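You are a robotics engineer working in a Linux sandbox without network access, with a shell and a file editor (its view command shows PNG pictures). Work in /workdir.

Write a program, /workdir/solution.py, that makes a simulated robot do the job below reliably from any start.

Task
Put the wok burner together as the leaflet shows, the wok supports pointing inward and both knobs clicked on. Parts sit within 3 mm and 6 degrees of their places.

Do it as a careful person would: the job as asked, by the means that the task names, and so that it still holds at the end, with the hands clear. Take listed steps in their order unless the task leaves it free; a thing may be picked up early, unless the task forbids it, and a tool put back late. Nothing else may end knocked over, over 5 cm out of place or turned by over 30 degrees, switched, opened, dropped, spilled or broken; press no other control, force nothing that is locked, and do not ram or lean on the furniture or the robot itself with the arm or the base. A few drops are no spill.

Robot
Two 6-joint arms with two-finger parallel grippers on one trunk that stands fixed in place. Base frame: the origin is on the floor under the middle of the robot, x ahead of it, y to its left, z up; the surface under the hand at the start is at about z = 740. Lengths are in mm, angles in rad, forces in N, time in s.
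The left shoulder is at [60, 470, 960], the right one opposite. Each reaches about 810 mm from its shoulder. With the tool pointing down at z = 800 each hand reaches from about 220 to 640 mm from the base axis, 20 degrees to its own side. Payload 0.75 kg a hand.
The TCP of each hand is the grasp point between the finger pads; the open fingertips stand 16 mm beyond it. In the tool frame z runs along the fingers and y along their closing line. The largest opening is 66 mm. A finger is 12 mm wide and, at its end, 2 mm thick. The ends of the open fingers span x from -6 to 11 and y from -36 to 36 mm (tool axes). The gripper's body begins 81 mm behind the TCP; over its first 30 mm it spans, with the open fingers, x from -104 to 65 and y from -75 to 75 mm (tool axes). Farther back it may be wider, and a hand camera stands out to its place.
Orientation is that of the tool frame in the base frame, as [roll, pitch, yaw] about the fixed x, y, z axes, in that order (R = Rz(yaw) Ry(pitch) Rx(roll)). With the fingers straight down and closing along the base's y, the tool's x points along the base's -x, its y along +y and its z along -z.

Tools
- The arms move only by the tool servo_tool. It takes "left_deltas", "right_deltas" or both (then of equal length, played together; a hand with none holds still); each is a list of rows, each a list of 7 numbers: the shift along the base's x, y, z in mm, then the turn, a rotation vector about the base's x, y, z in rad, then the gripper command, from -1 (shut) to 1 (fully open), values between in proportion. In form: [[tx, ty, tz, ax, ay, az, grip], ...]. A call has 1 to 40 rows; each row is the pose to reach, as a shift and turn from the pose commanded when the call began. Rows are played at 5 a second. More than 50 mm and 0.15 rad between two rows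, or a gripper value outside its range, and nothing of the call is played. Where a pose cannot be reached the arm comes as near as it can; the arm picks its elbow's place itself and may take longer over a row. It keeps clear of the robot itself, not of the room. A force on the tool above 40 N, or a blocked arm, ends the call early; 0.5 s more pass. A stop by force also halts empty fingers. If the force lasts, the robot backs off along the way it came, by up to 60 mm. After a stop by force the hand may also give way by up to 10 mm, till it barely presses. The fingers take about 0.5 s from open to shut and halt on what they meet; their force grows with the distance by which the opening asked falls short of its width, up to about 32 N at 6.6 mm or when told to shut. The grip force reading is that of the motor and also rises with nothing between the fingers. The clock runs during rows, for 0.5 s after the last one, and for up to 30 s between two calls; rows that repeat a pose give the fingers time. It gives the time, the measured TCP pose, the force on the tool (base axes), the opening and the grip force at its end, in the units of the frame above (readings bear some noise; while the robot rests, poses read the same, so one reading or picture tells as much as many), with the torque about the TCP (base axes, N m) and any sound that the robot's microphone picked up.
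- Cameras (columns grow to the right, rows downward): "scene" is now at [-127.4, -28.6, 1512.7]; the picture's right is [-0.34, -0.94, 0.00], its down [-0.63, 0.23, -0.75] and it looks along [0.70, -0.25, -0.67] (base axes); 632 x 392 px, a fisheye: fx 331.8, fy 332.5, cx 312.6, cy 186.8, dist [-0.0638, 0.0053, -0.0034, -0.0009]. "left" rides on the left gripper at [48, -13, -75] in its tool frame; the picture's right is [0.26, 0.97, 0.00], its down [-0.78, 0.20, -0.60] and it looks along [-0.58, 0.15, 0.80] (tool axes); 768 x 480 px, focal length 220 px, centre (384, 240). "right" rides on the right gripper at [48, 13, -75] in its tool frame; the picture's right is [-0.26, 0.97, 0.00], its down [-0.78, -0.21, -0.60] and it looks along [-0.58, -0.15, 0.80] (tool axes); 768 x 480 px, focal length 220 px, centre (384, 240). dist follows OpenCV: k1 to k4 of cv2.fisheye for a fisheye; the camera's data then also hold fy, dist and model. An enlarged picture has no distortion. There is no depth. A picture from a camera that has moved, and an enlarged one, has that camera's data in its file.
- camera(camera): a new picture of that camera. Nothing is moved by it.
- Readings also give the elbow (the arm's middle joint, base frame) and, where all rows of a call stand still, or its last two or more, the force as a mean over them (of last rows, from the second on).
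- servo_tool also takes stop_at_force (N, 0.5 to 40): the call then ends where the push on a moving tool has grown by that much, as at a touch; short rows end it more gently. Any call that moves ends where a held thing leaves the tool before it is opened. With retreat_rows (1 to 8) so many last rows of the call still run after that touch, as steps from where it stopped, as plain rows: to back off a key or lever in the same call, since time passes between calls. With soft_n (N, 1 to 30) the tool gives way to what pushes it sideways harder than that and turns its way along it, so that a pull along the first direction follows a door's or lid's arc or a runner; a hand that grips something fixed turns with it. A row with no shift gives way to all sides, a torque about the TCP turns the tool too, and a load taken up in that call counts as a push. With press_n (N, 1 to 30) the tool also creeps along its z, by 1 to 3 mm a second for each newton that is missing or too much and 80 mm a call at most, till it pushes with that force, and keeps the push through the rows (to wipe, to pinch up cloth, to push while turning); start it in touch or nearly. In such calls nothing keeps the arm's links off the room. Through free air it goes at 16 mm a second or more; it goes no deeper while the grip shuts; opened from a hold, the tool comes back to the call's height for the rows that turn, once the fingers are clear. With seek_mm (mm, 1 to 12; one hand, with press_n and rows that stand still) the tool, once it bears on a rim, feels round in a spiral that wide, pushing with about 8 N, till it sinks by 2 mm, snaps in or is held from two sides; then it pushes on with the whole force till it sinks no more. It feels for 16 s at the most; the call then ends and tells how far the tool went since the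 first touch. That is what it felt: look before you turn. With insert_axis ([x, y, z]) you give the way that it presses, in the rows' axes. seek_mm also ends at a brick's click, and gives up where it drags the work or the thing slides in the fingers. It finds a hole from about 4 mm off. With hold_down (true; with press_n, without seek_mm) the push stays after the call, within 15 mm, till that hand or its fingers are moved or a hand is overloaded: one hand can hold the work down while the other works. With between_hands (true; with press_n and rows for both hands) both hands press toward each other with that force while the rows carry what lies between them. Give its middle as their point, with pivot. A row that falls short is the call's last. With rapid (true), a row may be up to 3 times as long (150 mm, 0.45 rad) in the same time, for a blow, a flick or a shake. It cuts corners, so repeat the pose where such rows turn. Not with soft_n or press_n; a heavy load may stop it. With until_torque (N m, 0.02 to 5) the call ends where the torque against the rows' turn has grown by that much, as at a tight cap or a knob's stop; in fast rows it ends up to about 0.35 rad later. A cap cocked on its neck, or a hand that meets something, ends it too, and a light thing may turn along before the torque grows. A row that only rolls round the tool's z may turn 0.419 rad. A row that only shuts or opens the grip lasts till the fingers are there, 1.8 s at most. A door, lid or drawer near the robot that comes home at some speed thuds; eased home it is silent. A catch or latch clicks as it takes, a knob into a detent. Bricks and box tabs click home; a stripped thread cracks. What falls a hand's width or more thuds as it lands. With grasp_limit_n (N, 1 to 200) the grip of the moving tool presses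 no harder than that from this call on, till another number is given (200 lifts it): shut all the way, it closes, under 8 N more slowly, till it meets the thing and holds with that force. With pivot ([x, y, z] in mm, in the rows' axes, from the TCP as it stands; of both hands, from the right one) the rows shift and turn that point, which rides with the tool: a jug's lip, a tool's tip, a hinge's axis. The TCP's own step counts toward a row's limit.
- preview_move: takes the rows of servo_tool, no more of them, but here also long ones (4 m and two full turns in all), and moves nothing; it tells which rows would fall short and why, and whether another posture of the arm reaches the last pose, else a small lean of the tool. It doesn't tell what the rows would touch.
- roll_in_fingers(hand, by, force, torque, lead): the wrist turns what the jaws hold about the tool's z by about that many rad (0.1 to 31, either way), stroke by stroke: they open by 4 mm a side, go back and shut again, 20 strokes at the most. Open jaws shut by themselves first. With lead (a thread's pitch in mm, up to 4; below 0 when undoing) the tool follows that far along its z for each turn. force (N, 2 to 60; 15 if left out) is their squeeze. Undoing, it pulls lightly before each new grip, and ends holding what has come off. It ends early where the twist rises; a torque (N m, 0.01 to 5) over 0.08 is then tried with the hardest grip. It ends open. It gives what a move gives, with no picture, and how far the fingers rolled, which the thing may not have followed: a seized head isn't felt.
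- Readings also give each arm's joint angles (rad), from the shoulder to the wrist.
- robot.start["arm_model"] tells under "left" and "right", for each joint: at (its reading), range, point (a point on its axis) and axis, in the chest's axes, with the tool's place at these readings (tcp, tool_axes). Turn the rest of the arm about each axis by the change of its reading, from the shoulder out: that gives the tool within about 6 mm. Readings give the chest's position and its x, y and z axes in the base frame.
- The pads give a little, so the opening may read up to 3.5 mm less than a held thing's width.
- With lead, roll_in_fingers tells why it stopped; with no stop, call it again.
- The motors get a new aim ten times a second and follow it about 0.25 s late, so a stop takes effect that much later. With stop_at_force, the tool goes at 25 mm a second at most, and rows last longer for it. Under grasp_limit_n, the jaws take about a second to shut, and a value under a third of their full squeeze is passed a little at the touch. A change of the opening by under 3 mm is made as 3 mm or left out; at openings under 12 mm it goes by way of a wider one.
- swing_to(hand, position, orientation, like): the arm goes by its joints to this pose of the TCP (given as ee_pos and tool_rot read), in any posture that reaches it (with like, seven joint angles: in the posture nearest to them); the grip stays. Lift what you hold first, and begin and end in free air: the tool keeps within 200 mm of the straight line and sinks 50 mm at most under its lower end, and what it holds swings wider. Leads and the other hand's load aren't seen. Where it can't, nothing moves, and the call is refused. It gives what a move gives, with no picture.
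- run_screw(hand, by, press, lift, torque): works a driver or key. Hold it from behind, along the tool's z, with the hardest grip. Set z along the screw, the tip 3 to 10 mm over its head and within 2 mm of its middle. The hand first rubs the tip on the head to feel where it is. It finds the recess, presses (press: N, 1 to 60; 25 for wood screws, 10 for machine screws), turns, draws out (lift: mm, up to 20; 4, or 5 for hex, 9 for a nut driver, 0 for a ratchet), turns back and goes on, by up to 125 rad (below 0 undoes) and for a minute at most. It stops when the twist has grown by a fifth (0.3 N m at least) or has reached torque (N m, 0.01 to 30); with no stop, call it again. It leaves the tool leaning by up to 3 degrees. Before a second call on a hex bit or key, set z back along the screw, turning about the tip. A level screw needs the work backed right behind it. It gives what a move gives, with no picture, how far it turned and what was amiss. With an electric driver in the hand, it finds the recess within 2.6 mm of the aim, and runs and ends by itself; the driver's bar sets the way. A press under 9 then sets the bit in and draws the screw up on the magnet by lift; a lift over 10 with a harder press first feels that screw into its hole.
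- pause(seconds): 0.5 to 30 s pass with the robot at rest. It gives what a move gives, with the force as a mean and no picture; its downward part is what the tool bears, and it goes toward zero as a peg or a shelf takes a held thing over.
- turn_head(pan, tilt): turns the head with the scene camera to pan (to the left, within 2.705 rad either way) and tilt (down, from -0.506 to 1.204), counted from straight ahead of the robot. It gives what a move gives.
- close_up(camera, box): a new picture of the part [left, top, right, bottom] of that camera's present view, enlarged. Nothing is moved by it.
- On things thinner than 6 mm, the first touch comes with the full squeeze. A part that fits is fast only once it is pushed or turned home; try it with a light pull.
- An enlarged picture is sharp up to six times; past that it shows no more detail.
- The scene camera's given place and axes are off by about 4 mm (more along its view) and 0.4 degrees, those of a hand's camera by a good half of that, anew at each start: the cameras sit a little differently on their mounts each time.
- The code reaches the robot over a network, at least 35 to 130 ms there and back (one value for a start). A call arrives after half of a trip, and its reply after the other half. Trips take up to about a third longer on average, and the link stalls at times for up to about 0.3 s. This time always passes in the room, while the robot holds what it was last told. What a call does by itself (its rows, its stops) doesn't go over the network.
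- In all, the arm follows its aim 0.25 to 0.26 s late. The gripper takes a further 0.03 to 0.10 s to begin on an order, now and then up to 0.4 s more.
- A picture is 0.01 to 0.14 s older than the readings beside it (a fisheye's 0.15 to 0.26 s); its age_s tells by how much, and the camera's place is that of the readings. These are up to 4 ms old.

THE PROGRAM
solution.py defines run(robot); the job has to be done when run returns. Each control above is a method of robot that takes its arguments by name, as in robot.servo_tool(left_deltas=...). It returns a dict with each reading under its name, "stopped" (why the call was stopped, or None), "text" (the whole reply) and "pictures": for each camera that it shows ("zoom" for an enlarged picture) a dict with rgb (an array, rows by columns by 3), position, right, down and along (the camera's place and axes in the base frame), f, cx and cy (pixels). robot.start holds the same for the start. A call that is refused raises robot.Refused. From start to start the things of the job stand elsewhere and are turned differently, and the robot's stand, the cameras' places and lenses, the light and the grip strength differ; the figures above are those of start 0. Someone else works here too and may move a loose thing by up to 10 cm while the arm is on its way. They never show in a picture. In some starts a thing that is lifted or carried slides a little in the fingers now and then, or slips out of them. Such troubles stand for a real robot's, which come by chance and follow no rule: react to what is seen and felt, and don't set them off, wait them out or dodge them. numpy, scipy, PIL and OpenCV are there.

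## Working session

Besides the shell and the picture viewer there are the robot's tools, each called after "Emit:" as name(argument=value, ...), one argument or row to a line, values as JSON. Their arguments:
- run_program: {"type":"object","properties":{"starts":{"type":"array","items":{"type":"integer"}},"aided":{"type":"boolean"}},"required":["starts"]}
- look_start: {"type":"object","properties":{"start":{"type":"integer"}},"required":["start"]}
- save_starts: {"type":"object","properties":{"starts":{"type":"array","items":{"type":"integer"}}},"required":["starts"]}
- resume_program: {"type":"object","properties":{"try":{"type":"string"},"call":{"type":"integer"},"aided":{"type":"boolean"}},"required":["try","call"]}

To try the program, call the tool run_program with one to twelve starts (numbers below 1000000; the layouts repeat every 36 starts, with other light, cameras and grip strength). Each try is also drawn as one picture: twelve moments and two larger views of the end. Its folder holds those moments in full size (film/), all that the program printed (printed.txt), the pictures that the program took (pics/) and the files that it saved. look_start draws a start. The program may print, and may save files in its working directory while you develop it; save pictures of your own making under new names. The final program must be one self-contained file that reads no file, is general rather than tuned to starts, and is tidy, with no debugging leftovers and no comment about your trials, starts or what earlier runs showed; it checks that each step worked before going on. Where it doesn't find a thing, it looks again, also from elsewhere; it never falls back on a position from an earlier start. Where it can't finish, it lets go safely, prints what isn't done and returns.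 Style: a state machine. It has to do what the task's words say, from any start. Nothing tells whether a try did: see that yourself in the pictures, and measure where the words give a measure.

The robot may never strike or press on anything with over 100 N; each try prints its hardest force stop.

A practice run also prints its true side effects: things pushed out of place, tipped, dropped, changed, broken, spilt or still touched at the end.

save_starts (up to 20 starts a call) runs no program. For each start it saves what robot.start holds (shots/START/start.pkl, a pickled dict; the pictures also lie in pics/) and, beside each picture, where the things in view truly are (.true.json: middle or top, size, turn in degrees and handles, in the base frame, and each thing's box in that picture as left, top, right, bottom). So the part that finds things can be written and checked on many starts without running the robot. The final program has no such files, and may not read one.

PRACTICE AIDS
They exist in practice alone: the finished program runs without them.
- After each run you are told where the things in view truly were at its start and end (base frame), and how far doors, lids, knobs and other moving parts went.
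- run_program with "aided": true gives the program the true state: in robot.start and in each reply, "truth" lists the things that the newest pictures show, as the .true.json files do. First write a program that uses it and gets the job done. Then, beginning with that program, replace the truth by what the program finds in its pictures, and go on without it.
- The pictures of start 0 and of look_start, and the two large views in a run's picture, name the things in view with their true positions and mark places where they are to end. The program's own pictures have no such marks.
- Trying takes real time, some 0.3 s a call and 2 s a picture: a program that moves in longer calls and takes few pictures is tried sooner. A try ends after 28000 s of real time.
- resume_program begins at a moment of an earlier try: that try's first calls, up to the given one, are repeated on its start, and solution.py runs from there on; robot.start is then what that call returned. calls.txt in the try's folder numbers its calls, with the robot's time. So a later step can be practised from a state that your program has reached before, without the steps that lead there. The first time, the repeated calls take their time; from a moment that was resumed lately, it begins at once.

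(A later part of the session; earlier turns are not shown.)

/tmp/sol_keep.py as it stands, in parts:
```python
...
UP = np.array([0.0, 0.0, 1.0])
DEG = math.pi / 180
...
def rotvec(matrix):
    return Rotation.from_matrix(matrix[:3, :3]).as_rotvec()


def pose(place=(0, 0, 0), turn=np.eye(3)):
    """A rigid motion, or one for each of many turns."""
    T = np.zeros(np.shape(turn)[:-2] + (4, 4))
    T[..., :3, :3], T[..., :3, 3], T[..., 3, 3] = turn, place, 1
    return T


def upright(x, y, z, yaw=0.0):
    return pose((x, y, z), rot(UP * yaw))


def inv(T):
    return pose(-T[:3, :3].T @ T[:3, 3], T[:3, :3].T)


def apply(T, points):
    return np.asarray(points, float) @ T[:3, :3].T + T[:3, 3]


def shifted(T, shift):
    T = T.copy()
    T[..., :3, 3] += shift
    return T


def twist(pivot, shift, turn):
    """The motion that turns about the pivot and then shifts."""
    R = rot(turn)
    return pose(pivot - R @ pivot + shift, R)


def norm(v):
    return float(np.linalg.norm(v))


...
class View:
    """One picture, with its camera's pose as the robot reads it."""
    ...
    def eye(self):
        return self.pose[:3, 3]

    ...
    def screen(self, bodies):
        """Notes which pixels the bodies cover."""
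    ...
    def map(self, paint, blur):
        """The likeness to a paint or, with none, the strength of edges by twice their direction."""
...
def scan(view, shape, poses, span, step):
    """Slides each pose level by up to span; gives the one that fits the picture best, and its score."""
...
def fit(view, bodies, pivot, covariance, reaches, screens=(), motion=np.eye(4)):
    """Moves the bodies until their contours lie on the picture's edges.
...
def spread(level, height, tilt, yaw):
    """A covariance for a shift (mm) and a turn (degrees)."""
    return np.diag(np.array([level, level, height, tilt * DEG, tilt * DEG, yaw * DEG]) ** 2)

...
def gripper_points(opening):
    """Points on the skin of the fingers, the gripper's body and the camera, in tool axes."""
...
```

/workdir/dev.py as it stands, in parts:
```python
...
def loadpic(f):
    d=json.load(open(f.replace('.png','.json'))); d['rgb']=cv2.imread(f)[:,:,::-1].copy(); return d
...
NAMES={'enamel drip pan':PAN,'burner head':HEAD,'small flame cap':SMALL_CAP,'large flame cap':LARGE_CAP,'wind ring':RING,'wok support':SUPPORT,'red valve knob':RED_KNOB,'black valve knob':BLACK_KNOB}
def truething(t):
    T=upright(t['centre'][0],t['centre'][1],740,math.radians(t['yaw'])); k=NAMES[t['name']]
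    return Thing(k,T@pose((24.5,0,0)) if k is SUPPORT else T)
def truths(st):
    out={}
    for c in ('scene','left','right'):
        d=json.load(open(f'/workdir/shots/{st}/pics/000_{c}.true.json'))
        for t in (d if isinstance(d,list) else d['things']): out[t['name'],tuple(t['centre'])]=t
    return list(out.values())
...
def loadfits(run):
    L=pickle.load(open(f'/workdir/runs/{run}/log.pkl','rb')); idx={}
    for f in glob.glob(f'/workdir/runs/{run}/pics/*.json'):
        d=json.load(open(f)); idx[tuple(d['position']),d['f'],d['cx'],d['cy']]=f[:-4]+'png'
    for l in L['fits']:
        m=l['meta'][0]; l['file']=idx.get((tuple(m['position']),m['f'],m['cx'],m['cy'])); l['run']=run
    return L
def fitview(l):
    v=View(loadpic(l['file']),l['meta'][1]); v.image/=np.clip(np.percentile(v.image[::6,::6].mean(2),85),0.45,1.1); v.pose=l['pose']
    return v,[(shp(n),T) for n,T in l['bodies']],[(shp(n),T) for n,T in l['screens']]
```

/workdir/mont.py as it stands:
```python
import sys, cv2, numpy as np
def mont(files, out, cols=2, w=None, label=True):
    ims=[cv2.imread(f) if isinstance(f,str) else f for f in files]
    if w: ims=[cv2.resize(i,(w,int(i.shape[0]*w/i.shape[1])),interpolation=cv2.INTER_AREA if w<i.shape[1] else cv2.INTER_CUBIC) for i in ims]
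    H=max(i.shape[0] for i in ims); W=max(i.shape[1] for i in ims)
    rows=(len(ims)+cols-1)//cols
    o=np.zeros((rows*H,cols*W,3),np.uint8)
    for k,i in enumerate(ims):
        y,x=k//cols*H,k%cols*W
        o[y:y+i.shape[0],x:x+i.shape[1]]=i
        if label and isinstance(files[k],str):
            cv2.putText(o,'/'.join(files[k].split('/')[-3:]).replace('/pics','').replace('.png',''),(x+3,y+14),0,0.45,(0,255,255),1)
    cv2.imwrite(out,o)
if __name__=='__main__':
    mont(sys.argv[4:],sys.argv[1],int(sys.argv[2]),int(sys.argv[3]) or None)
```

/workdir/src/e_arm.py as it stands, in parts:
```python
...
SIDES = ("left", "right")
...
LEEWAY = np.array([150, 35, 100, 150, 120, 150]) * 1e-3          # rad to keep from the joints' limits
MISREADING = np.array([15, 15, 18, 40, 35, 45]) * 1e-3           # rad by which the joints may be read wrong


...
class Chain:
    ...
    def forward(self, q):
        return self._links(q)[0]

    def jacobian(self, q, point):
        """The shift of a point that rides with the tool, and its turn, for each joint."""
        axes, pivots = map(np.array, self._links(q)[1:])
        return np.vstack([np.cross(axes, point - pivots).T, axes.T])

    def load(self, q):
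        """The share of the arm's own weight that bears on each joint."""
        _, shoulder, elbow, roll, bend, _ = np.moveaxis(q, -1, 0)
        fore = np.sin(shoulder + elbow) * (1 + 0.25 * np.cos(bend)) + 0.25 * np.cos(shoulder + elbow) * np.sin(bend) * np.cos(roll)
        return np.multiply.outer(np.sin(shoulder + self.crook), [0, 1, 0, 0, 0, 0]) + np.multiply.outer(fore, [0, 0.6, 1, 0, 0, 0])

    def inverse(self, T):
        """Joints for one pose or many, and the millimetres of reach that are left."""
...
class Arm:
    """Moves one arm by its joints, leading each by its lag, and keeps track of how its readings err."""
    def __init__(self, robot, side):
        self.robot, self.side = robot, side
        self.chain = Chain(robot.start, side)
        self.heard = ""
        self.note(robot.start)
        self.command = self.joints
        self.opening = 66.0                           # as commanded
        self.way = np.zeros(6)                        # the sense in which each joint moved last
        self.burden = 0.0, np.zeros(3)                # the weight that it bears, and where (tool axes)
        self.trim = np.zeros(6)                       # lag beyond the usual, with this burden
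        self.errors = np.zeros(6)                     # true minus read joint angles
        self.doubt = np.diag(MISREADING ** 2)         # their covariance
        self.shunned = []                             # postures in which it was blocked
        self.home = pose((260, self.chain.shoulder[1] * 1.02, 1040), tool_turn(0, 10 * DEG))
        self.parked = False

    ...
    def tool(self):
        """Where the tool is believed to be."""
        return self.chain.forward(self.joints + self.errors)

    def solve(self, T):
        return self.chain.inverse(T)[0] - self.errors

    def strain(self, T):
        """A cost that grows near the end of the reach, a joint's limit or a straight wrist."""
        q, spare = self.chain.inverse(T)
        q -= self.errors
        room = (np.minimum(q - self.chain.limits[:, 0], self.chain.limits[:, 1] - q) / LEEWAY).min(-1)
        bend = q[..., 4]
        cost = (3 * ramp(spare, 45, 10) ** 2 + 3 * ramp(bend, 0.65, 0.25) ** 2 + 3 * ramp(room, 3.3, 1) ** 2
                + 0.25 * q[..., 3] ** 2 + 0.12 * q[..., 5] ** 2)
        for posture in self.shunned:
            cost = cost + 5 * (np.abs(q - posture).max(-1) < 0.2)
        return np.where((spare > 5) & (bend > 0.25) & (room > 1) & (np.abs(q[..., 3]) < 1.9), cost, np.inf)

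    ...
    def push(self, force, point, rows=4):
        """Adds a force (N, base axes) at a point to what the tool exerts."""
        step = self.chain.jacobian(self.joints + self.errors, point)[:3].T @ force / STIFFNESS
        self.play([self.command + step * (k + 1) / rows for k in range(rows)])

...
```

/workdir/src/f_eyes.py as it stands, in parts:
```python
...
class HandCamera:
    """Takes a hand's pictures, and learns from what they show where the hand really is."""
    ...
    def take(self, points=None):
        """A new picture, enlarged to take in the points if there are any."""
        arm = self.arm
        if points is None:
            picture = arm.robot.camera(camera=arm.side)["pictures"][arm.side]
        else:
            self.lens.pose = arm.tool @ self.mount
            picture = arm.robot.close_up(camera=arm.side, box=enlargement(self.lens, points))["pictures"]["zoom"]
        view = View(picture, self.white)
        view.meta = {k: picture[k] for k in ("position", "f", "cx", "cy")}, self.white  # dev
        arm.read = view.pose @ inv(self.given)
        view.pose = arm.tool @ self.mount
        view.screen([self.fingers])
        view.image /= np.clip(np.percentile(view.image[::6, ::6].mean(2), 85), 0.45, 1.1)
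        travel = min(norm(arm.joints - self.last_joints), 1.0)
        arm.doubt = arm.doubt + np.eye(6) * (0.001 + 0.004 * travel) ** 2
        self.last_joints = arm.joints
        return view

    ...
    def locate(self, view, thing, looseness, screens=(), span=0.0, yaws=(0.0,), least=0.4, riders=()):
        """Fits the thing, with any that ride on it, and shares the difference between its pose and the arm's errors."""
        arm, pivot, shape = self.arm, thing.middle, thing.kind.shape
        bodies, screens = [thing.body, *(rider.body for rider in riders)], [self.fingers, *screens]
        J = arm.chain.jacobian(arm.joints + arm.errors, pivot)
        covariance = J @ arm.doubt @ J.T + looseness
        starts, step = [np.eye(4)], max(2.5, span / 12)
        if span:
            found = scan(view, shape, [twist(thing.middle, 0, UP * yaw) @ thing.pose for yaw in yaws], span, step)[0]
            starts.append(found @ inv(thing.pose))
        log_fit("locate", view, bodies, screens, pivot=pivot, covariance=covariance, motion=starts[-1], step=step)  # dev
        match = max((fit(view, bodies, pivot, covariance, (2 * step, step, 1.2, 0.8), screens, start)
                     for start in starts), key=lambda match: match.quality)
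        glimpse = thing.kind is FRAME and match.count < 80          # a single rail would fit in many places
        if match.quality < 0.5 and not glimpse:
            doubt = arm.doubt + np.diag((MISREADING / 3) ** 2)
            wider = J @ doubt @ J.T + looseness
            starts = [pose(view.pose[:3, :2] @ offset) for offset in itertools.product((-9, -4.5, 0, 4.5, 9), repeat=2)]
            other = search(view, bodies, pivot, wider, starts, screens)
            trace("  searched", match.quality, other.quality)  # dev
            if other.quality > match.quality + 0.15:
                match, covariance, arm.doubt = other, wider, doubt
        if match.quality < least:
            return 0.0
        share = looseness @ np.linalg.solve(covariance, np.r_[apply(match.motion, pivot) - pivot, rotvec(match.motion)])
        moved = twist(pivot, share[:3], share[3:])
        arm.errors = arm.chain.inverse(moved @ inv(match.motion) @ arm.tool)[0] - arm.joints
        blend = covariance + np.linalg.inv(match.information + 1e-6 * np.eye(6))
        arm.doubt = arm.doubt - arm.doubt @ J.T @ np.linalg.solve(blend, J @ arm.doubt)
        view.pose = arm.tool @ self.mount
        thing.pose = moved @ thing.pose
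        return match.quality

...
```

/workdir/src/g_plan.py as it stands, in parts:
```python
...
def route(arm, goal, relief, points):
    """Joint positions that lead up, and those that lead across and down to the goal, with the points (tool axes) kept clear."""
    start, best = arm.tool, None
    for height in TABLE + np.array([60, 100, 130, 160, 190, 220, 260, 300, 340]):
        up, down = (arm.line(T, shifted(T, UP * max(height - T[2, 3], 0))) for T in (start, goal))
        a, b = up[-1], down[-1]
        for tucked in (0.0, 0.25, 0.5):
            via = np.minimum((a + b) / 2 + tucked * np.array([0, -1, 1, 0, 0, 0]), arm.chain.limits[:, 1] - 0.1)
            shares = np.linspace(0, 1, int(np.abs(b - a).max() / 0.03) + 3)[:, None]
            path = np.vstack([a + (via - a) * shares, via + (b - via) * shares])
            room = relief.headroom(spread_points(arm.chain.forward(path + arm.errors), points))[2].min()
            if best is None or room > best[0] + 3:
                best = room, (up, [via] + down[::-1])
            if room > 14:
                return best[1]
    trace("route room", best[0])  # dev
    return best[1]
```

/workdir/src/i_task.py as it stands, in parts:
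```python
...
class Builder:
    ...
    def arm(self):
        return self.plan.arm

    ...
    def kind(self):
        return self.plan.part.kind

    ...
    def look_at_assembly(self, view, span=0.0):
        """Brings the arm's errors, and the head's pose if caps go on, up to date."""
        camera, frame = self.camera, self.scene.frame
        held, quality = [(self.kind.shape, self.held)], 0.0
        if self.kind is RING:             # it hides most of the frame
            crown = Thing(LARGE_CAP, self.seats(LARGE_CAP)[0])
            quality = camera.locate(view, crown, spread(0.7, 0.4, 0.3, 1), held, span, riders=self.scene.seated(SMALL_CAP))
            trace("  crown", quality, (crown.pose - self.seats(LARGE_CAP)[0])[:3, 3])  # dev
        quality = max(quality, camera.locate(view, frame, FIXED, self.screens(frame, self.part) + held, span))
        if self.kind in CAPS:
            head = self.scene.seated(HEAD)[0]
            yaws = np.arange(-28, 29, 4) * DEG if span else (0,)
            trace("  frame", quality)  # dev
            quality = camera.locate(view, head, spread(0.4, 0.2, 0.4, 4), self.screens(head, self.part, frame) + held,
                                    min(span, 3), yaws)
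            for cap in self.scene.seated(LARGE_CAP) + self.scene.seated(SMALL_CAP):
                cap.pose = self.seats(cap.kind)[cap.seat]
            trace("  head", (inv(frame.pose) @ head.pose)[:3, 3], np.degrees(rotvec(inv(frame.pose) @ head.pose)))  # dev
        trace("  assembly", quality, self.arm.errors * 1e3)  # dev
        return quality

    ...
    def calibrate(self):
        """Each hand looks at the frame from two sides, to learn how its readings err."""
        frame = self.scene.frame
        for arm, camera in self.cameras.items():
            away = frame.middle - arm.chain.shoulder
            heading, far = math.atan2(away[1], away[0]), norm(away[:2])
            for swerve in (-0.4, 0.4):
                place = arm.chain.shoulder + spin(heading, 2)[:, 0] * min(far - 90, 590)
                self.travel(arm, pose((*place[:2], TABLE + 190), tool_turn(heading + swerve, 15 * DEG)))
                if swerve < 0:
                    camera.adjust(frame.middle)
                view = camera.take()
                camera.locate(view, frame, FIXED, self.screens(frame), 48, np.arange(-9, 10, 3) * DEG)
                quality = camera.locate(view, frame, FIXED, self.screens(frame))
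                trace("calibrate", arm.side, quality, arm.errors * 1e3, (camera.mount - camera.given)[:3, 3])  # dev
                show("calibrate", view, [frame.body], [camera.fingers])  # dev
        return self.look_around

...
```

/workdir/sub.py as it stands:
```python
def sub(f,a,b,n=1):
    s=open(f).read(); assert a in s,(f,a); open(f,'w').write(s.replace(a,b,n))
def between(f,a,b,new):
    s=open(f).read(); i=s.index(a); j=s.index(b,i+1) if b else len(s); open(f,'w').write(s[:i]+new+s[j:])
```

```bash
cd /workdir && cat an20.py; cat t13.py; cat miss.py
```

```text
from dev import *
np.set_printoptions(precision=1, suppress=True, linewidth=200)
def one(run):
    L=loadfits(run); out=[]
    for l in L['fits']:
        if l['tag']!='locate' or l['bodies'][0][0]!='frame' or not l['file']: continue
        if l['screens'][-1][0]!='wind ring' : continue
        if any(n=='wok support' and T[2,3]>790 for n,T in l['screens']): continue
        v,b,s=fitview(l)
        caps=[(shp(n),T) for n,T in l['screens'] if n in('small cap','large cap') and T[2,3]>790]
        s2=[x for x in s if not any(x[1] is c[1] for c in caps)]
        ring=l['screens'][-1][1][:3,3]
        st=l['step']; t0=time.time()
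        a=fit(v,b,l['pivot'],l['covariance'],(2*st,st,1.2,.8),s); t1=time.time()
        c=fit(v,b+caps,l['pivot'],l['covariance'],(2*st,st,1.2,.8),s2); t2=time.time()
        out.append('%s %d q %.2f n %d %s | q %.2f n %d %s %s t %.2f %.2f'%(run,l['n'],a.quality,a.count,apply(a.motion,ring)-ring,c.quality,c.count,apply(c.motion,ring)-ring,np.degrees(rotvec(c.motion)),t1-t0,t2-t1))
    return out[:6]
import multiprocessing as mp, os
with mp.Pool(4) as p:
    for o in p.map(one,[os.path.basename(r) for r in sorted(glob.glob('runs/02[45]_*'))]): print('\n'.join(o))
# offline planner: whole sequence with relays; t13.py START[:dx,dy] ...
from dev import *
FR={0:(456,-95),1:(406,-145),2:(406,-145),3:(506,-45),4:(406,-45),5:(406,-95),6:(456,-95),7:(456,-95),8:(456,5),9:(506,5),10:(456,-95),11:(506,-45),12:(456,5),13:(556,-95),14:(406,-45),15:(456,-145),16:(506,-95),17:(406,-145),18:(406,-145),19:(406,-45)}
class R: pass
def metric(a,T,kind): return a.chain.load(a.chain.inverse(T)[0])[1]+kind.weight*norm(T[:2,3]-a.chain.shoulder[:2])/3000
for a in sys.argv[1:]:
    st=int(a.split(':')[0]); to=np.array(eval(a.split(':')[1]) if ':' in a else FR[st],float); d=np.r_[to-FR[st],0]
    r=R(); r.start=pickle.load(open(f'shots/{st}/start.pkl','rb')); b=Builder(r); t0=time.time(); S=b.scene
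    S.parts=[truething(t) for t in truths(st) if t['name'] in NAMES]; F=upright(*to,740)
    for p in S.parts: p.pose=shifted(p.pose,d)
    S.frame,S.leaflet,S.room=Thing(FRAME,F),Thing(LEAFLET,F@upright(260,0,0)),Thing(SURROUNDINGS,F)
    line=[]
    for kind in STEPS:
        n=0
        while S.loose(kind) and n<3:
            t1=time.time(); pl=min(b.seating_plans(kind,S.loose(kind)),key=lambda p:p.cost); p=pl.part
            if pl.cost>4.5 or pl.seat is None: line.append('%s/%s%.0f:%.1f@%.0f,%.0f'%(kind.name.split()[-1][:4],pl.arm.side[0],angle_between(-pl.grasp[:3,2],UP)/DEG,pl.cost,*p.pose[:2,3])+'m%.2f'%metric(pl.arm,p.pose@pl.grasp,kind)+('' if pl.spot is None else '>%.0f,%.0f(%.0fs)'%(*pl.spot[:2,3],time.time()-t1)))
            if not np.isfinite(pl.cost): S.parts.remove(p)
            elif pl.seat is None: p.pose=pl.spot; n+=1; b.setbacks+=.5
            else: p.pose,p.seat=b.seats(kind)[pl.seat],pl.seat; n=0; b.setbacks=0
    print(a,F[:2,3].round(),len(S.parts),' '.join(line),flush=True)
import sys,glob,re,collections
E={'drip pan':32.3,'burner head':29.3,'large cap':16,'small cap':16,'wind ring':10,'wok support':18,'red knob':14,'black knob':14}
S=collections.defaultdict(list)
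for pat in sys.argv[1:]:
  for f in sorted(glob.glob(f'runs/{pat}/trace.txt')):
    for l in open(f):
        if l.startswith('=='): k=' '.join(l.split()[1:3]); S[k].append([])
        if l.startswith('lowered'):
            v=[float(x) for x in re.findall(r'-?\d+\.?\d*',l)]
            S[k][-1].append(v[2]<E[k]-6.5 and (v[0]**2+v[1]**2)**.5<2.5)
for k in E:
    a=[x for x in S[k] if x]; print(k,len(a),'misses per part:',dict(sorted(collections.Counter(len(x)-sum(x) for x in a).items())))
```

```bash
cd /workdir && cat > an21.py <<'E'
from dev import *
np.set_printoptions(precision=1, suppress=True, linewidth=200)
for run,ns in (('029_start36',(57,61)),('029_start50',(100,))):
    L=loadfits(run)
    for l in L['fits']:
        if l['tag']=='locate' and l['n'] in ns and l['bodies'][0][0]!='frame':
            v,b,s=fitview(l); v.screen(s[:1]); shape,T=b[0]
            print(run,l['n'],l['bodies'][0][0],'sigma',np.sqrt(np.diag(l['covariance']))*[1,1,1,57,57,57],'dist',norm(v.eye-l['pivot']))
            for dz in (-16,-8,0,8,16):
                F,sc=scan(v,shape,[shifted(T,UP*dz)],30,2.5)
                m=fit(v,b,l['pivot'],spread(8,8,2,5),(5,2.5,1.2,.8),s,F@inv(T))
                print('  ',dz,round(sc,2),(F-T)[:3,3],round(m.quality,2),apply(m.motion,l['pivot'])-l['pivot'],np.degrees(rotvec(m.motion)))
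E
python3 an21.py; grep -E "^calibrate|^frame" runs/029_start36/trace.txt runs/029_start50/trace.txt | head -12; ls runs/029_start36; head -c 1500 runs/029_start36/printed.txt
```

```text
029_start36 57 small cap sigma [4.  4.1 3.1 0.3 0.5 5. ] dist 137.07756338534088
   -16 0.5 [ -7.5  10.  -16. ] 0.84 [-12.   11.5   3.7] [ 0.4 -0.3  0. ]
   -8 0.57 [-10.  10.  -8.] 0.84 [-12.   11.5   3.7] [ 0.4 -0.3  0. ]
   0 0.75 [-10.  10.   0.] 0.84 [-12.   11.5   3.7] [ 0.5 -0.3 -0. ]
   8 0.72 [-12.5  12.5   8. ] 0.84 [-12.   11.5   3.7] [ 0.4 -0.3  0. ]
   16 0.51 [-15.   12.5  16. ] 0.84 [-12.   11.5   3.7] [ 0.5 -0.3  0. ]
029_start36 61 small cap sigma [4.  4.1 3.1 0.3 0.5 5. ] dist 135.87589554903485
   -16 0.5 [ -7.5  10.  -16. ] 0.85 [-11.5  11.3   3.9] [ 0.4 -0.3  0. ]
   -8 0.57 [-7.5 10.  -8. ] 0.85 [-11.5  11.3   3.8] [ 0.4 -0.3  0. ]
   0 0.77 [-10.  10.   0.] 0.85 [-11.5  11.3   3.8] [ 0.4 -0.3 -0. ]
   8 0.75 [-12.5  12.5   8. ] 0.85 [-11.5  11.3   3.8] [ 0.4 -0.3  0. ]
   16 0.52 [-15.   12.5  16. ] 0.85 [-11.5  11.3   3.8] [ 0.4 -0.3 -0. ]
029_start50 100 wok support sigma [4.1 3.5 1.5 0.3 0.5 5. ] dist 132.82707432137897
   -16 0.39 [-27.5  -7.5 -16. ] 0.39 [-29.3  -8.3 -10.4] [-0.1 -0.  -3.5]
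   -8 0.47 [-30.   -7.5  -8. ] 0.86 [-29.3  -8.3  -2.6] [-0.1 -0.1  0.3]
   0 0.54 [-27.5  -7.5   0. ] 0.85 [-29.3  -8.3  -2.6] [-0.1 -0.1  0.3]
   8 0.5 [-22.5  -5.    8. ] 0.86 [-29.3  -8.3  -2.6] [-0.1 -0.1  0.3]
   16 0.41 [-20.   -2.5  16. ] 0.85 [-29.3  -8.3  -2.6] [-0.1 -0.1  0.3]
runs/029_start36/trace.txt:frame 0.91 [454.8 -99.2] -0.06
runs/029_start36/trace.txt:calibrate left 0.86 [ 25.4  -0.2 -11.7 -76.6  17.9 -33.3] [ 1.   2.2 -2. ] #5
runs/029_start36/trace.txt:calibrate left 0.89 [ 24.3  -0.8 -10.6 -76.5  16.8 -31.4] [ 1.   2.2 -2. ] #6
runs/029_start36/trace.txt:calibrate right 0.89 [-18.4 -19.8  19.4  49.8  -8.6  23.8] [ 1.4 -0.2 -1.9] #7
runs/029_start36/trace.txt:calibrate right 0.86 [-19.  -21.9  21.9  51.5  -9.6  20.1] [ 1.4 -0.2 -1.9] #8
runs/029_start50/trace.txt:frame 0.89 [408.4 -34.4] 0.20
runs/029_start50/trace.txt:calibrate left 0.79 [ 54.8 -33.   27.1 -62.7  64.6  76.3] [ 3.4  1.3 -1.3] #5
runs/029_start50/trace.txt:calibrate left 0.92 [ 45.9 -31.5  27.3 -64.   54.3  71. ] [ 3.4  1.3 -1.3] #6
runs/029_start50/trace.txt:calibrate right 0.85 [  7.1  32.2 -53.    0.3  28.4  32.6] [-0.  -0.4  1.3] #7
runs/029_start50/trace.txt:calibrate right 0.72 [  8.5  30.  -49.9  -3.7  26.8  41. ] [-0.  -0.4  1.3] #8
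calls.txt
film
film.png
log.pkl
pics
printed.txt
solution.py
trace.txt
v
not done: 4 x small cap
not done: 1 x wind ring
not done: 4 x wok support
not done: 1 x red knob
not done: 1 x black knob
```

```bash
cd /workdir && cat > an22.py <<'E'
# dataset of true tool poses against read joints
from dev import *
import os, multiprocessing as mp
FR={0:(456,-95),1:(406,-145),2:(406,-145),3:(506,-45),4:(406,-45),5:(406,-95),6:(456,-95),7:(456,-95),8:(456,5),9:(506,5),10:(456,-95),11:(506,-45),12:(456,5),13:(556,-95),14:(406,-45),15:(456,-145),16:(506,-95),17:(406,-145),18:(406,-145),19:(406,-45)}
S0=pickle.load(open('shots/0/start.pkl','rb'))
class R: start=S0
ARMS={s:Arm(R,s) for s in SIDES}; GIV={s:HandCamera(ARMS[s]).given for s in SIDES}
def one(run):
    st=int(run.split('start')[1])%36; L=loadfits(run); out=[]
    tt=[truething(t) for t in truths(st) if t['name'] in NAMES]; last=None
    for l in L['fits']:
        if l['tag']!='locate' or not l['file']: continue
        name,T=l['bodies'][0]
        if name!='frame' and T[2,3]>745: continue
        if name in('drip pan','wind ring'): continue
        if name=='frame' and l['meta'][0]['f']>230: continue
        side='left' if 'left' in os.path.basename(l['file']) else 'right' if 'right' in os.path.basename(l['file']) else None
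        v,b,s=fitview(l); raw=View(loadpic(l['file']),(1,1,1)).pose; tool=l['screens'][0][1]
        mount=inv(tool)@v.pose
        side='left' if mount[1,3]<0 else 'right'
        read=raw@inv(GIV[side])
        v.screen(s[:1]); step=l['step']
        ms=[fit(v,b,l['pivot'],l['covariance']+spread(3,3,.5,.5),(2*step,step,1.2,.8),s,m) for m in (l['motion'],np.eye(4))]
        m=max(ms,key=lambda m:m.quality)
        if m.quality<0.6 and name!='frame':
            F,sc=scan(v,b[0][0],[T],35,2.5); m=fit(v,b,l['pivot'],spread(10,5,1,5),(5,2.5,1.2,.8),s,F@inv(T))
        if m.quality<0.6 or (name=='frame' and m.count<150): continue
        if name=='frame': true=upright(*FR[st],740)
        else:
            c=min((t for t in tt if t.kind.name==name),key=lambda t:norm(t.pose[:3,3]-T[:3,3]))
            if norm(c.pose[:3,3]-T[:3,3])>25 or T[2,2]<.98: continue
            true=c.pose
        seen=m.motion@T    # the thing as seen, in the believed frame
        out.append(dict(side=side,name=name,n=l['n'],q=ARMS[side].chain.inverse(read)[0],rel=inv(tool)@seen,true=true,bel=T,tool=tool,info=m.information,pivot=apply(inv(T),l['pivot']),held=len(l['screens'])))
    return run,out
if __name__=='__main__':
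    runs=[os.path.basename(r) for r in sorted(glob.glob('runs/02[89]_*'))]
    with mp.Pool(2) as p: D=dict(p.map(one,runs))
    pickle.dump(D,open('cal.pkl','wb')); print({k:len(v) for k,v in D.items()})
E
time python3 an22.py
```

```text
{'028_start0': 60, '028_start13': 54, '028_start16': 66, '028_start17': 61, '028_start18': 64, '028_start3': 59, '028_start6': 59, '028_start7': 62, '029_start36': 37, '029_start38': 56, '029_start39': 58, '029_start40': 63, '029_start41': 57, '029_start42': 37, '029_start43': 64, '029_start44': 55, '029_start46': 54, '029_start47': 58, '029_start49': 53, '029_start50': 53}
real	3m1.939s
user	5m48.701s
sys	0m2.441s
```

```bash
cd /workdir && cat > an23.py <<'E'
from dev import *
from scipy.optimize import least_squares
from an22 import ARMS
np.set_printoptions(precision=1, suppress=True, linewidth=200)
D=pickle.load(open('cal.pkl','rb'))
def wl(ch,q):
    R=ch.forward(q)[...,:3,:3]; out=[]
    for qq,RR in zip(q,R):
        J=ch.jacobian(qq,np.zeros(3)); out.append(J[3:].T@np.cross(RR[:,2],-UP))
    return np.array(out)
def feats(ch,q,model):
    cols=[np.tile(np.eye(6)[k],(len(q),1)) for k in range(6)]; pr=[.04]*6
    if 's' in model:
        L=ch.load(q); cols+= [L*np.eye(6)[1],L*np.eye(6)[2]]; pr+=[.03,.03]
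    if 'w' in model:
        W=wl(ch,q); cols+=[W*np.eye(6)[3],W*np.eye(6)[4]]; pr+=[.03,.03]
    if 'g' in model:
        cols+=[(q-q.mean(0))*np.eye(6)[k] for k in range(6)]; pr+=[.02]*6
    return np.stack(cols,-1),np.array(pr)
for model in ('c','co','cs','csw','cg','ct','cst','cswt','cswgt'):
    rs=[];xs=[];rr=[]
    for run,obs in D.items():
        for side in SIDES:
            o=[x for x in obs if x['side']==side]
            if len(o)<12: continue
            ch=ARMS[side].chain; q=np.array([x['q'] for x in o]); F,pr=feats(ch,q,model); n=len(pr)
            pr=np.r_[pr,[5 if 'o' in model else 1e-3]*3,[3 if 't' in model else 1e-3]*3]
            rel=np.array([x['rel'] for x in o]); true=np.array([x['true'] for x in o]); pv=np.array([np.r_[x['pivot'],1] for x in o]); fr=np.array([x['name']=='frame' for x in o])
            def res(z,raw=False):
                x=z*pr; P=ch.forward(q+F@x[:n])@pose(x[n+3:])@rel
                d=np.einsum('nij,nj->ni',P-true,pv)[:,:3]+x[n:n+3]
                r=Rotation.from_matrix(P[fr,:3,:3]@np.swapaxes(true[fr,:3,:3],1,2)).as_rotvec()/DEG
                return (d,r) if raw else np.r_[d.ravel()/1.5,r.ravel()/.3,z]
            z=least_squares(res,np.zeros(len(pr)),loss='soft_l1').x; d,r=res(z,True); rs.append(d); rr.append(r); xs.append(z*pr*np.r_[[1e3]*n,[1]*6])
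    d=np.vstack(rs); r=np.vstack(rr); xs=np.array(xs)
    print(model,'rms',np.sqrt((d**2).mean(0)),'p95 %.1f'%np.percentile(np.linalg.norm(d,axis=1),95),'rot',(np.sqrt((r**2).mean(0))*10))
    print('   mean',xs.mean(0)); print('   std ',xs.std(0))
E
time python3 an23.py
```

```text
c rms [1.4 1.9 1.1] p95 5.3 rot [1.9 2.1 1.2]
   mean [  5.2   2.1  -8.5 -11.6  18.1   4.4   0.    0.   -0.    0.   -0.   -0. ]
   std  [17.5  9.4 15.5 42.8 29.8 41.2  0.   0.   0.   0.   0.   0. ]
co rms [0.6 0.6 0.9] p95 2.3 rot [1.5 1.8 0.9]
   mean [  2.5  -3.5  -1.  -11.3  16.3   1.9   2.3   0.6  -0.7   0.   -0.   -0. ]
   std  [13.5  5.5  6.  42.4 22.2 39.4  4.8  2.9  2.2  0.   0.   0. ]
cs rms [1.  1.9 1. ] p95 4.8 rot [1.8 2.3 1.4]
   mean [  4.8   4.7  -8.4 -11.3  18.6   3.8  -1.8  -0.5   0.    0.    0.    0.   -0.   -0. ]
   std  [16.6 15.4 16.2 42.6 28.4 40.6  4.6 14.9  0.   0.   0.   0.   0.   0. ]
csw rms [0.9 1.6 1. ] p95 4.2 rot [1.9 2.2 1.5]
   mean [  4.8   4.1  -7.6 -11.4  19.    3.9  -1.2  -2.    4.6   0.4   0.    0.    0.    0.   -0.   -0. ]
   std  [16.6 18.6 15.6 42.6 28.6 40.6  7.   8.9 23.6 16.1  0.   0.   0.   0.   0.   0. ]
cg rms [0.9 1.  1. ] p95 3.0 rot [1.8 1.8 1.5]
   mean [  5.6   2.8 -10.2 -11.8  19.5   4.1  -0.6   0.7   2.   -4.2   3.3  -2.    0.    0.   -0.    0.   -0.   -0. ]
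   std  [18.  11.6 17.5 42.6 29.8 40.5 11.5  4.2  5.   9.6  7.5  3.1  0.   0.   0.   0.   0.   0. ]
ct rms [1.  1.5 1. ] p95 4.0 rot [1.7 2.1 1.2]
   mean [  5.7   1.5  -8.1 -11.8  18.2   4.9   0.    0.   -0.    0.1  -0.6   0.2]
   std  [16.9 10.  14.1 42.9 28.  41.   0.   0.   0.   1.3  1.3  2.1]
cst rms [0.9 1.4 0.9] p95 3.9 rot [1.7 1.9 1.2]
   mean [  5.7   7.1  -7.7 -11.9  19.7   4.9  -2.1  -3.8   0.    0.   -0.    0.2  -0.6  -0.4]
   std  [16.8 17.7 15.5 43.  28.1 41.   5.7  8.7  0.   0.   0.   1.3  1.3  2.4]
cswt rms [0.8 1.4 0.9] p95 3.8 rot [1.6 1.9 1.3]
   mean [  5.7   6.8  -7.8 -11.9  20.4   5.   -1.9  -4.2   1.1  -0.7   0.    0.    0.    0.2  -0.5  -0.3]
   std  [16.7 20.1 16.7 43.  28.4 41.   6.6  8.3 10.8  8.6  0.   0.   0.   1.3  1.3  2.7]
cswgt rms [0.6 0.8 0.7] p95 2.4 rot [1.6 1.8 1.2]
   mean [  5.9  14.6 -11.7 -12.1  19.1   4.8  -8.3   0.6  -0.1   0.3  -1.4   7.1   2.3  -2.5   3.2  -1.9   0.    0.    0.    0.2  -0.5  -0.5]
   std  [16.9 11.6 17.8 42.6 27.7 40.2 15.6  7.6  6.5  8.   6.8 12.8  6.4  5.7 10.2  2.7  0.   0.   0.   1.2  1.1  2. ]
real	0m13.989s
user	0m13.926s
sys	0m0.159s
```

```bash
cd /workdir && cat > an24.py <<'E'
from dev import *
from an22 import ARMS
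np.set_printoptions(precision=1, suppress=True, linewidth=200)
D=pickle.load(open('cal.pkl','rb'))
def sim(prior,base,trav,obase,otrav,loose):
    inn={'frame':[],'part':[]}; zs={'frame':[],'part':[]}
    for run,obs in D.items():
        for side in SIDES:
            ch=ARMS[side].chain; x=np.zeros(9); P=np.diag(np.array(prior)**2); lastq=None; prev=None; k=0
            for o in obs:
                if o['side']!=side: continue
                if o['name']!='frame' and prev is not None and prev['name']==o['name'] and norm(prev['bel'][:3,3]-o['bel'][:3,3])<25: continue
                q=o['q']; t=1 if lastq is None else min(norm(q-lastq),1); lastq=q; prev=o; k+=1
                P=P+np.diag(np.r_[np.array(base)+np.array(trav)*t,[obase+otrav*t]*3]**2)
                Lo=spread(.05,.05,.02,.02) if o['name']=='frame' else spread(loose,.2,.1,90)
                pivot=apply(o['bel'],o['pivot'])
                for it in range(2):
                    tool=shifted(ch.forward(q+x[:6]),x[6:]); seen=tool@o['rel']; M=seen@inv(o['bel'])
                    r=np.r_[apply(M,pivot)-pivot,rotvec(M)]
                    if o['name']!='frame': r[3:]=0
                    J=np.c_[ch.jacobian(q+x[:6],pivot-x[6:]),np.eye(6)[:,:3]]
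                    if it==0:
                        x0=x.copy(); C=J@P@J.T+Lo
                        if k>3 and t>.25: key='frame' if o['name']=='frame' else 'part'; inn[key].append(r[:3]); zs[key].append(r[:3]@np.linalg.solve(C[:3,:3],r[:3]))
                    N=np.linalg.inv(o['info']+1e-6*np.eye(6)) if o['name']=='frame' else spread(.3,.5,90,90)
                    K=P@J.T@np.linalg.inv(J@P@J.T+Lo+N)
                    x=x0-K@(r-J@(x-x0))
                P=P-K@J@P
    return ' | '.join('%s rms %s p95 %.1f max %.1f chi %.1f max %.0f'%(k,np.sqrt((np.array(v)**2).mean(0)),np.percentile(np.linalg.norm(v,axis=1),95),np.linalg.norm(v,axis=1).max(),np.mean(zs[k]),np.max(zs[k])) for k,v in inn.items())
m=lambda *a:list(np.array(a)*1e-3)
print('old',sim(m(15,15,18,40,35,45)+[1e-3]*3,[.001]*6,[.004]*6,0,0,3))
for pr in (m(14,7,7,42,30,42)+[8,8,3],m(15,10,10,42,30,42)+[8,8,3]):
  for b,t,ob,ot in ((.001,.004,.1,.5),(.0005,.002,.1,.5),(.0005,.001,.1,.3),(.0003,.0015,.1,.8),(.0002,.001,.2,1.2)):
    for loose in (3,5): print(b,t,ob,ot,loose,sim(pr,[b]*6,[t]*6,ob,ot,loose))
E
time python3 an24.py
```

```text
old frame rms [2.7 2.5 2.2] p95 8.0 max 14.6 chi 1.9 max 20 | part rms [5.8 5.  1.7] p95 13.7 max 33.5 chi 4.7 max 74
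0.001 0.004 0.1 0.5 3 frame rms [1.3 1.5 1.7] p95 4.5 max 8.6 chi 0.6 max 6 | part rms [2.3 2.6 1.5] p95 6.4 max 13.6 chi 1.1 max 11
0.001 0.004 0.1 0.5 5 frame rms [1.1 1.3 1.7] p95 4.3 max 7.8 chi 0.5 max 6 | part rms [2.5 2.7 1.5] p95 6.9 max 13.6 chi 0.7 max 5
0.0005 0.002 0.1 0.5 3 frame rms [0.9 1.2 1.5] p95 3.7 max 7.2 chi 1.2 max 17 | part rms [2.3 2.6 1.5] p95 6.8 max 11.5 chi 2.0 max 13
0.0005 0.002 0.1 0.5 5 frame rms [0.8 1.1 1.5] p95 3.7 max 6.7 chi 1.1 max 17 | part rms [2.5 2.8 1.5] p95 7.1 max 11.5 chi 1.5 max 12
0.0005 0.001 0.1 0.3 3 frame rms [0.8 1.1 1.3] p95 3.5 max 6.3 chi 2.3 max 36 | part rms [2.3 2.7 1.5] p95 6.9 max 10.8 chi 3.5 max 30
0.0005 0.001 0.1 0.3 5 frame rms [0.8 1.  1.3] p95 3.5 max 6.0 chi 2.3 max 36 | part rms [2.5 2.8 1.5] p95 7.1 max 10.9 chi 2.8 max 29
0.0003 0.0015 0.1 0.8 3 frame rms [0.8 1.1 1.3] p95 3.4 max 6.5 chi 1.3 max 17 | part rms [2.3 2.6 1.5] p95 6.9 max 10.6 chi 2.2 max 16
0.0003 0.0015 0.1 0.8 5 frame rms [0.8 1.  1.4] p95 3.4 max 6.0 chi 1.2 max 17 | part rms [2.5 2.8 1.5] p95 7.2 max 10.6 chi 1.7 max 15
0.0002 0.001 0.2 1.2 3 frame rms [0.8 1.2 1.3] p95 3.5 max 6.1 chi 1.2 max 12 | part rms [2.5 2.6 1.5] p95 6.9 max 10.4 chi 2.0 max 13
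0.0002 0.001 0.2 1.2 5 frame rms [0.7 1.1 1.3] p95 3.4 max 5.5 chi 1.1 max 12 | part rms [2.7 2.8 1.5] p95 7.4 max 10.6 chi 1.5 max 13
0.001 0.004 0.1 0.5 3 frame rms [1.3 1.5 1.7] p95 4.5 max 8.6 chi 0.6 max 6 | part rms [2.3 2.6 1.5] p95 6.4 max 13.6 chi 1.1 max 11
0.001 0.004 0.1 0.5 5 frame rms [1.1 1.3 1.7] p95 4.3 max 7.8 chi 0.5 max 6 | part rms [2.5 2.7 1.5] p95 6.8 max 13.6 chi 0.7 max 5
0.0005 0.002 0.1 0.5 3 frame rms [0.9 1.2 1.4] p95 3.7 max 7.2 chi 1.2 max 17 | part rms [2.3 2.6 1.5] p95 7.0 max 11.4 chi 2.0 max 13
0.0005 0.002 0.1 0.5 5 frame rms [0.8 1.1 1.4] p95 3.7 max 6.7 chi 1.1 max 17 | part rms [2.5 2.8 1.5] p95 7.2 max 11.4 chi 1.4 max 12
0.0005 0.001 0.1 0.3 3 frame rms [0.8 1.1 1.2] p95 3.4 max 6.3 chi 2.3 max 35 | part rms [2.3 2.7 1.5] p95 7.0 max 10.8 chi 3.4 max 31
0.0005 0.001 0.1 0.3 5 frame rms [0.8 1.  1.3] p95 3.5 max 6.0 chi 2.3 max 35 | part rms [2.5 2.8 1.5] p95 7.4 max 10.9 chi 2.8 max 30
0.0003 0.0015 0.1 0.8 3 frame rms [0.8 1.1 1.3] p95 3.4 max 6.5 chi 1.3 max 17 | part rms [2.3 2.7 1.5] p95 7.1 max 10.5 chi 2.2 max 17
0.0003 0.0015 0.1 0.8 5 frame rms [0.8 1.1 1.3] p95 3.4 max 6.0 chi 1.2 max 17 | part rms [2.5 2.8 1.5] p95 7.2 max 10.6 chi 1.7 max 16
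0.0002 0.001 0.2 1.2 3 frame rms [0.8 1.2 1.3] p95 3.5 max 6.1 chi 1.1 max 13 | part rms [2.5 2.7 1.5] p95 7.1 max 10.3 chi 2.0 max 14
0.0002 0.001 0.2 1.2 5 frame rms [0.7 1.1 1.3] p95 3.4 max 5.5 chi 1.0 max 13 | part rms [2.7 2.8 1.5] p95 7.5 max 10.5 chi 1.5 max 13
real	0m12.997s
user	0m13.108s
sys	0m0.056s
```

```bash
cd /workdir && cat > ed.py <<'E'
from sub import *
f='src/e_arm.py'
sub(f,"MISREADING = np.array([15, 15, 18, 40, 35, 45]) * 1e-3           # rad by which the joints may be read wrong\n",
"""
# How wrong the six joints (rad) and the place of the arm's foot (mm) may be read, and how that drifts at rest and on the move.
MISREADING = np.array([0.015, 0.009, 0.009, 0.042, 0.032, 0.042, 8, 8, 3])
CREEP = np.repeat([0.0005, 0.001, 0.35], 3)
DRIFT = np.repeat([0.002, 0.003, 0.7], 3)
""")
sub(f,"""        self.doubt = np.diag(MISREADING ** 2)         # their covariance
""","""        self.offset = np.zeros(3)                     # the same for the place of its foot
        self.doubt = np.diag(MISREADING ** 2)         # the covariance of both
""")
sub(f,"""        return self.chain.forward(self.joints + self.errors)

    def solve(self, T):
        return self.chain.inverse(T)[0] - self.errors
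""","""        return self.tool_at(self.joints)

    def tool_at(self, q):
        return shifted(self.chain.forward(q + self.errors), self.offset)

    def solve(self, T):
        return self.chain.inverse(shifted(T, -self.offset))[0] - self.errors

    def jacobian(self, point):
        \"\"\"The shift of a point that rides with the tool, and its turn, for each joint and each shift of the foot.\"\"\"
        return np.c_[self.chain.jacobian(self.joints + self.errors, point - self.offset), np.eye(6)[:, :3]]
""")
sub(f,"        q, spare = self.chain.inverse(T)\n","        q, spare = self.chain.inverse(shifted(T, -self.offset))\n")
sub(f,"self.chain.jacobian(self.joints + self.errors, point)[:3].T @ force","self.jacobian(point)[:3, :6].T @ force")
f='src/f_eyes.py'
sub(f,"arm.doubt + np.eye(6) * (0.001 + 0.004 * travel) ** 2","arm.doubt + np.diag((CREEP + DRIFT * travel) ** 2)")
sub(f,"J = arm.chain.jacobian(arm.joints + arm.errors, pivot)","J = arm.jacobian(pivot)")
sub(f,"""            doubt = arm.doubt + np.diag((MISREADING / 3) ** 2)
            wider = J @ doubt @ J.T + looseness
            starts = [pose(view.pose[:3, :2] @ offset) for offset in itertools.product((-9, -4.5, 0, 4.5, 9), repeat=2)]
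""","""            doubt = arm.doubt + np.diag((MISREADING / 3) ** 2)
            wider = J @ doubt @ J.T + looseness
            starts = starts[1:] + [pose(view.pose[:3, :2] @ aside) for aside in itertools.product((-9, -4.5, 0, 4.5, 9), repeat=2)]
""")
between(f,"        share = looseness @ np.linalg.solve(","        blend =","""        weights = np.linalg.solve(covariance, np.r_[apply(match.motion, pivot) - pivot, rotvec(match.motion)])
        moved = twist(pivot, *np.split(looseness @ weights, 2))
        tool = moved @ inv(match.motion) @ arm.tool
        arm.offset = arm.offset - (arm.doubt @ J.T @ weights)[6:]
        arm.errors = arm.errors + arm.solve(tool) - arm.joints
""")
sub('src/g_plan.py',"arm.chain.forward(path + arm.errors)","arm.tool_at(path)")
f='src/i_task.py'
s=open(f).read().replace("self.arm.errors * 1e3","self.arm.errors * 1e3, self.arm.offset").replace(", arm.errors * 1e3",", arm.errors * 1e3, arm.offset"); open(f,'w').write(s)
E
python3 ed.py; grep -n "errors" src/*.py | grep -v "# dev"; d=runs/029_start42; grep -n -v -E "sighting|  frame|  head|roll call" $d/trace.txt | sed -E 's/ +/ /g' | awk '/LOST/{c++} c<3' | tail -32 | cut -c1-170
```

```text
src/e_arm.py:108:        self.errors = np.zeros(6)                     # true minus read joint angles
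src/e_arm.py:133:        return shifted(self.chain.forward(q + self.errors), self.offset)
src/e_arm.py:136:        return self.chain.inverse(shifted(T, -self.offset))[0] - self.errors
src/e_arm.py:140:        return np.c_[self.chain.jacobian(self.joints + self.errors, point - self.offset), np.eye(6)[:, :3]]
src/e_arm.py:145:        q -= self.errors
src/f_eyes.py:74:        """Fits the thing, with any that ride on it, and shares the difference between its pose and the arm's errors."""
src/f_eyes.py:101:        arm.errors = arm.errors + arm.solve(tool) - arm.joints
src/i_task.py:170:        """Brings the arm's errors, and the head's pose if caps go on, up to date."""
269: hold 0.48 gap 22.40 [-0.1 -0.1 0.1] [-0.1 0.2 -0. ] #70
270:line up [ 0.6 1. 37.9] tilt 0.57 turn 0.00
273: assembly 0.97 [-13. -4.7 0.2 40.1 3.7 -15.2]
274: hold 0.48 gap 22.40 [-0.3 0.1 1.1] [-0.1 -0.2 -0. ] #71
275:line up [ 0.2 0.2 20.4] tilt 0.45 turn 0.00
276:lower 9 [-0.4 -0.4 9.4]
277:lower 2.39 [-1. 0.2 1.5]
278:lower -3.00 [-0.5 -0.1 -0.2]
281: assembly 0.91 [-12.5 -5.2 0.6 40.2 4.1 -15.3]
282: hold 0.62 gap 22.40 [-0.1 -0. 0.2] [-0.1 0. -0. ] #72
283:lowered [0.2 0.3 0.3] tilt 0.22
286: assembly 0.80 [-13.7 -5.6 0.6 39.8 3.5 -14.6]
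289: assembly 0.96 [-13.8 -5.5 0.6 40. 3.5 -14.9]
290:placed 0.69 [0.2 0.4 0.2] [ 0.1 0.3 -0. ] #73
292:== small cap right [ 623.1 -142.4] seat 2 spot None lean 20.00 cost 4.26
293:recognise 0.89 0.89 [0. 0. 1.] 0.00
294:look 0.88 [-0.7 -0.9 0. ] [ 1.1 0.9 44. ] [-13.4 -2.3 2. 40.7 3. -14.8] #74
295:look 0.82 [-0.1 -0. 0. ] [ 0.5 0. 22.7] [-13.5 -1.2 0.6 41. 2.4 -14.6] #75
296:at grasp [ -9.6 -0.7 -10.6]
297:DROP OUT gap 0.00
298:LOST
309:== small cap right [ 598.4 -159.3] seat 2 spot None lean 20.00 cost 2.68
310:recognise 0.89 0.89 [0. 0. 1.] 0.00
311:look 0.89 [-1. -0.8 0. ] [ 1.3 1.4 46.2] [-13.3 -1.2 0.3 40.5 2.1 -14.8] #79
312: searched 0.00 0.00
313:look 0.00 [0. 0. 0.] [-0.2 1.1 22.5] [-13.3 -1.2 0.3 40.5 2.1 -14.8] #80
314:LOST
325:== small cap right [ 598.4 -159.3] seat 2 spot None lean 20.00 cost 2.68
326:recognise 0.89 0.89 [0. 0. 1.] 0.00
327:look 0.86 [-0.8 -0.5 0. ] [ 1.9 1.5 45.4] [-13.3 -1. 0.2 40.7 2.1 -14.8] #84
328: searched 0.00 0.00
329:look 0.00 [0. 0. 0.] [-0.3 0.3 23. ] [-13.3 -1. 0.2 40.7 2.1 -14.8] #85
```

```bash
cd /workdir && d=runs/029_start42; python3 mont.py v/a.png 2 640 $d/v/074* $d/v/075* $d/v/079* $d/v/080*; grep -n "servo" $d/calls.txt | wc -l; cat > an25.py <<'E'
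from dev import *
np.set_printoptions(precision=1, suppress=True, linewidth=200)
L=loadfits('029_start42')
F=[l for l in L['fits'] if l['bodies'][0][0]=='frame'][-1]['bodies'][0][1]
for l in L['fits']:
    if l['n'] in (74,75,79,80) and l['tag']=='locate':
        tool=l['screens'][0][1]; print(l['n'],'tool',(inv(F)@tool)[:3,3],'x',tool[:3,0]*100,'z',tool[:3,2]*100,'cam',(inv(F)@l['pose'])[:3,3],'part',(inv(F)@l['bodies'][0][1])[:3,3])
        for dz in (0,-10,-22):
            P=apply(inv(F)@shifted(tool,UP*dz),gripper_points(46)); d=np.linalg.norm(P-[90,-90,90],axis=1); k=d.argmin(); print('    ',dz,'nearest to post top',d[k].round(1),gripper_points(46)[k],P[k], 'post in tool',apply(inv(shifted(tool,UP*dz))@F,[90,-90,90]))
E
python3 an25.py
```

```text
203
74 tool [167.8 -47.6  71.2] x [-76.9 -54.  -34.2] z [ 28.2  19.3 -94. ] cam [103.7 -76.5 126. ] part [165.8 -48.2   0. ]
     0 nearest to post top 31.9 [ 53.  18. -68.] [ 97.5 -74.5 116.9] post in tool [ 76.3   9.7 -47.8]
     -10 nearest to post top 24.1 [ 53.  18. -68.] [ 97.5 -74.5 106.9] post in tool [ 72.9   9.7 -57.2]
     -22 nearest to post top 15.4 [ 60.  18. -78.] [ 89.3 -80.2 101.9] post in tool [ 68.8   9.6 -68.5]
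75 tool [166.  -48.7  47.6] x [-76.8 -54.  -34.4] z [ 28.3  19.5 -93.9] cam [101.9 -77.8 102.2] part [165.1 -49.1   0. ]
     0 nearest to post top 13.5 [ 60.  18. -78.] [ 87.5 -81.5 100.1] post in tool [ 66.1   9.6 -69.5]
     -10 nearest to post top 8.9 [ 60.  18. -78.] [ 87.5 -81.5  90.1] post in tool [ 62.7   9.6 -78.8]
     -22 nearest to post top 12.3 [ 66.  18. -95.] [ 78. -88.  92.] post in tool [ 58.5   9.5 -90.1]
79 tool [142.1 -64.   70.7] x [-76.9 -53.9 -34.4] z [ 28.   20.  -93.9] cam [ 78.1 -93.4 125.3] part [141.  -65.1   0. ]
     0 nearest to post top 22.5 [ 31.5  23.  -45. ] [ 92.  -71.1 102.1] post in tool [ 47.4   8.6 -38. ]
     -10 nearest to post top 19.1 [ 31.5  23.  -45. ] [ 92.  -71.1  92.1] post in tool [ 44.    8.7 -47.4]
     -22 nearest to post top 13.7 [ 35.   0. -68.] [ 96.1 -96.4 100.4] post in tool [ 39.8   8.7 -58.6]
80 tool [140.7 -64.3  47.1] x [-76.9 -53.9 -34.4] z [ 28.4  19.5 -93.9] cam [ 76.5 -93.2 101.7] part [140.1 -65.9   0. ]
     0 nearest to post top 11.8 [ 35.   0. -68.] [ 94.4 -96.3  98.9] post in tool [ 38.1   7.8 -59.7]
     -10 nearest to post top 7.8 [ 35.   0. -68.] [ 94.4 -96.3  88.9] post in tool [ 34.6   7.7 -69.1]
     -22 nearest to post top 14.7 [ 18.  15. -78.] [ 96.1 -76.8  92.1] post in tool [ 30.5   7.7 -80.3]
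```

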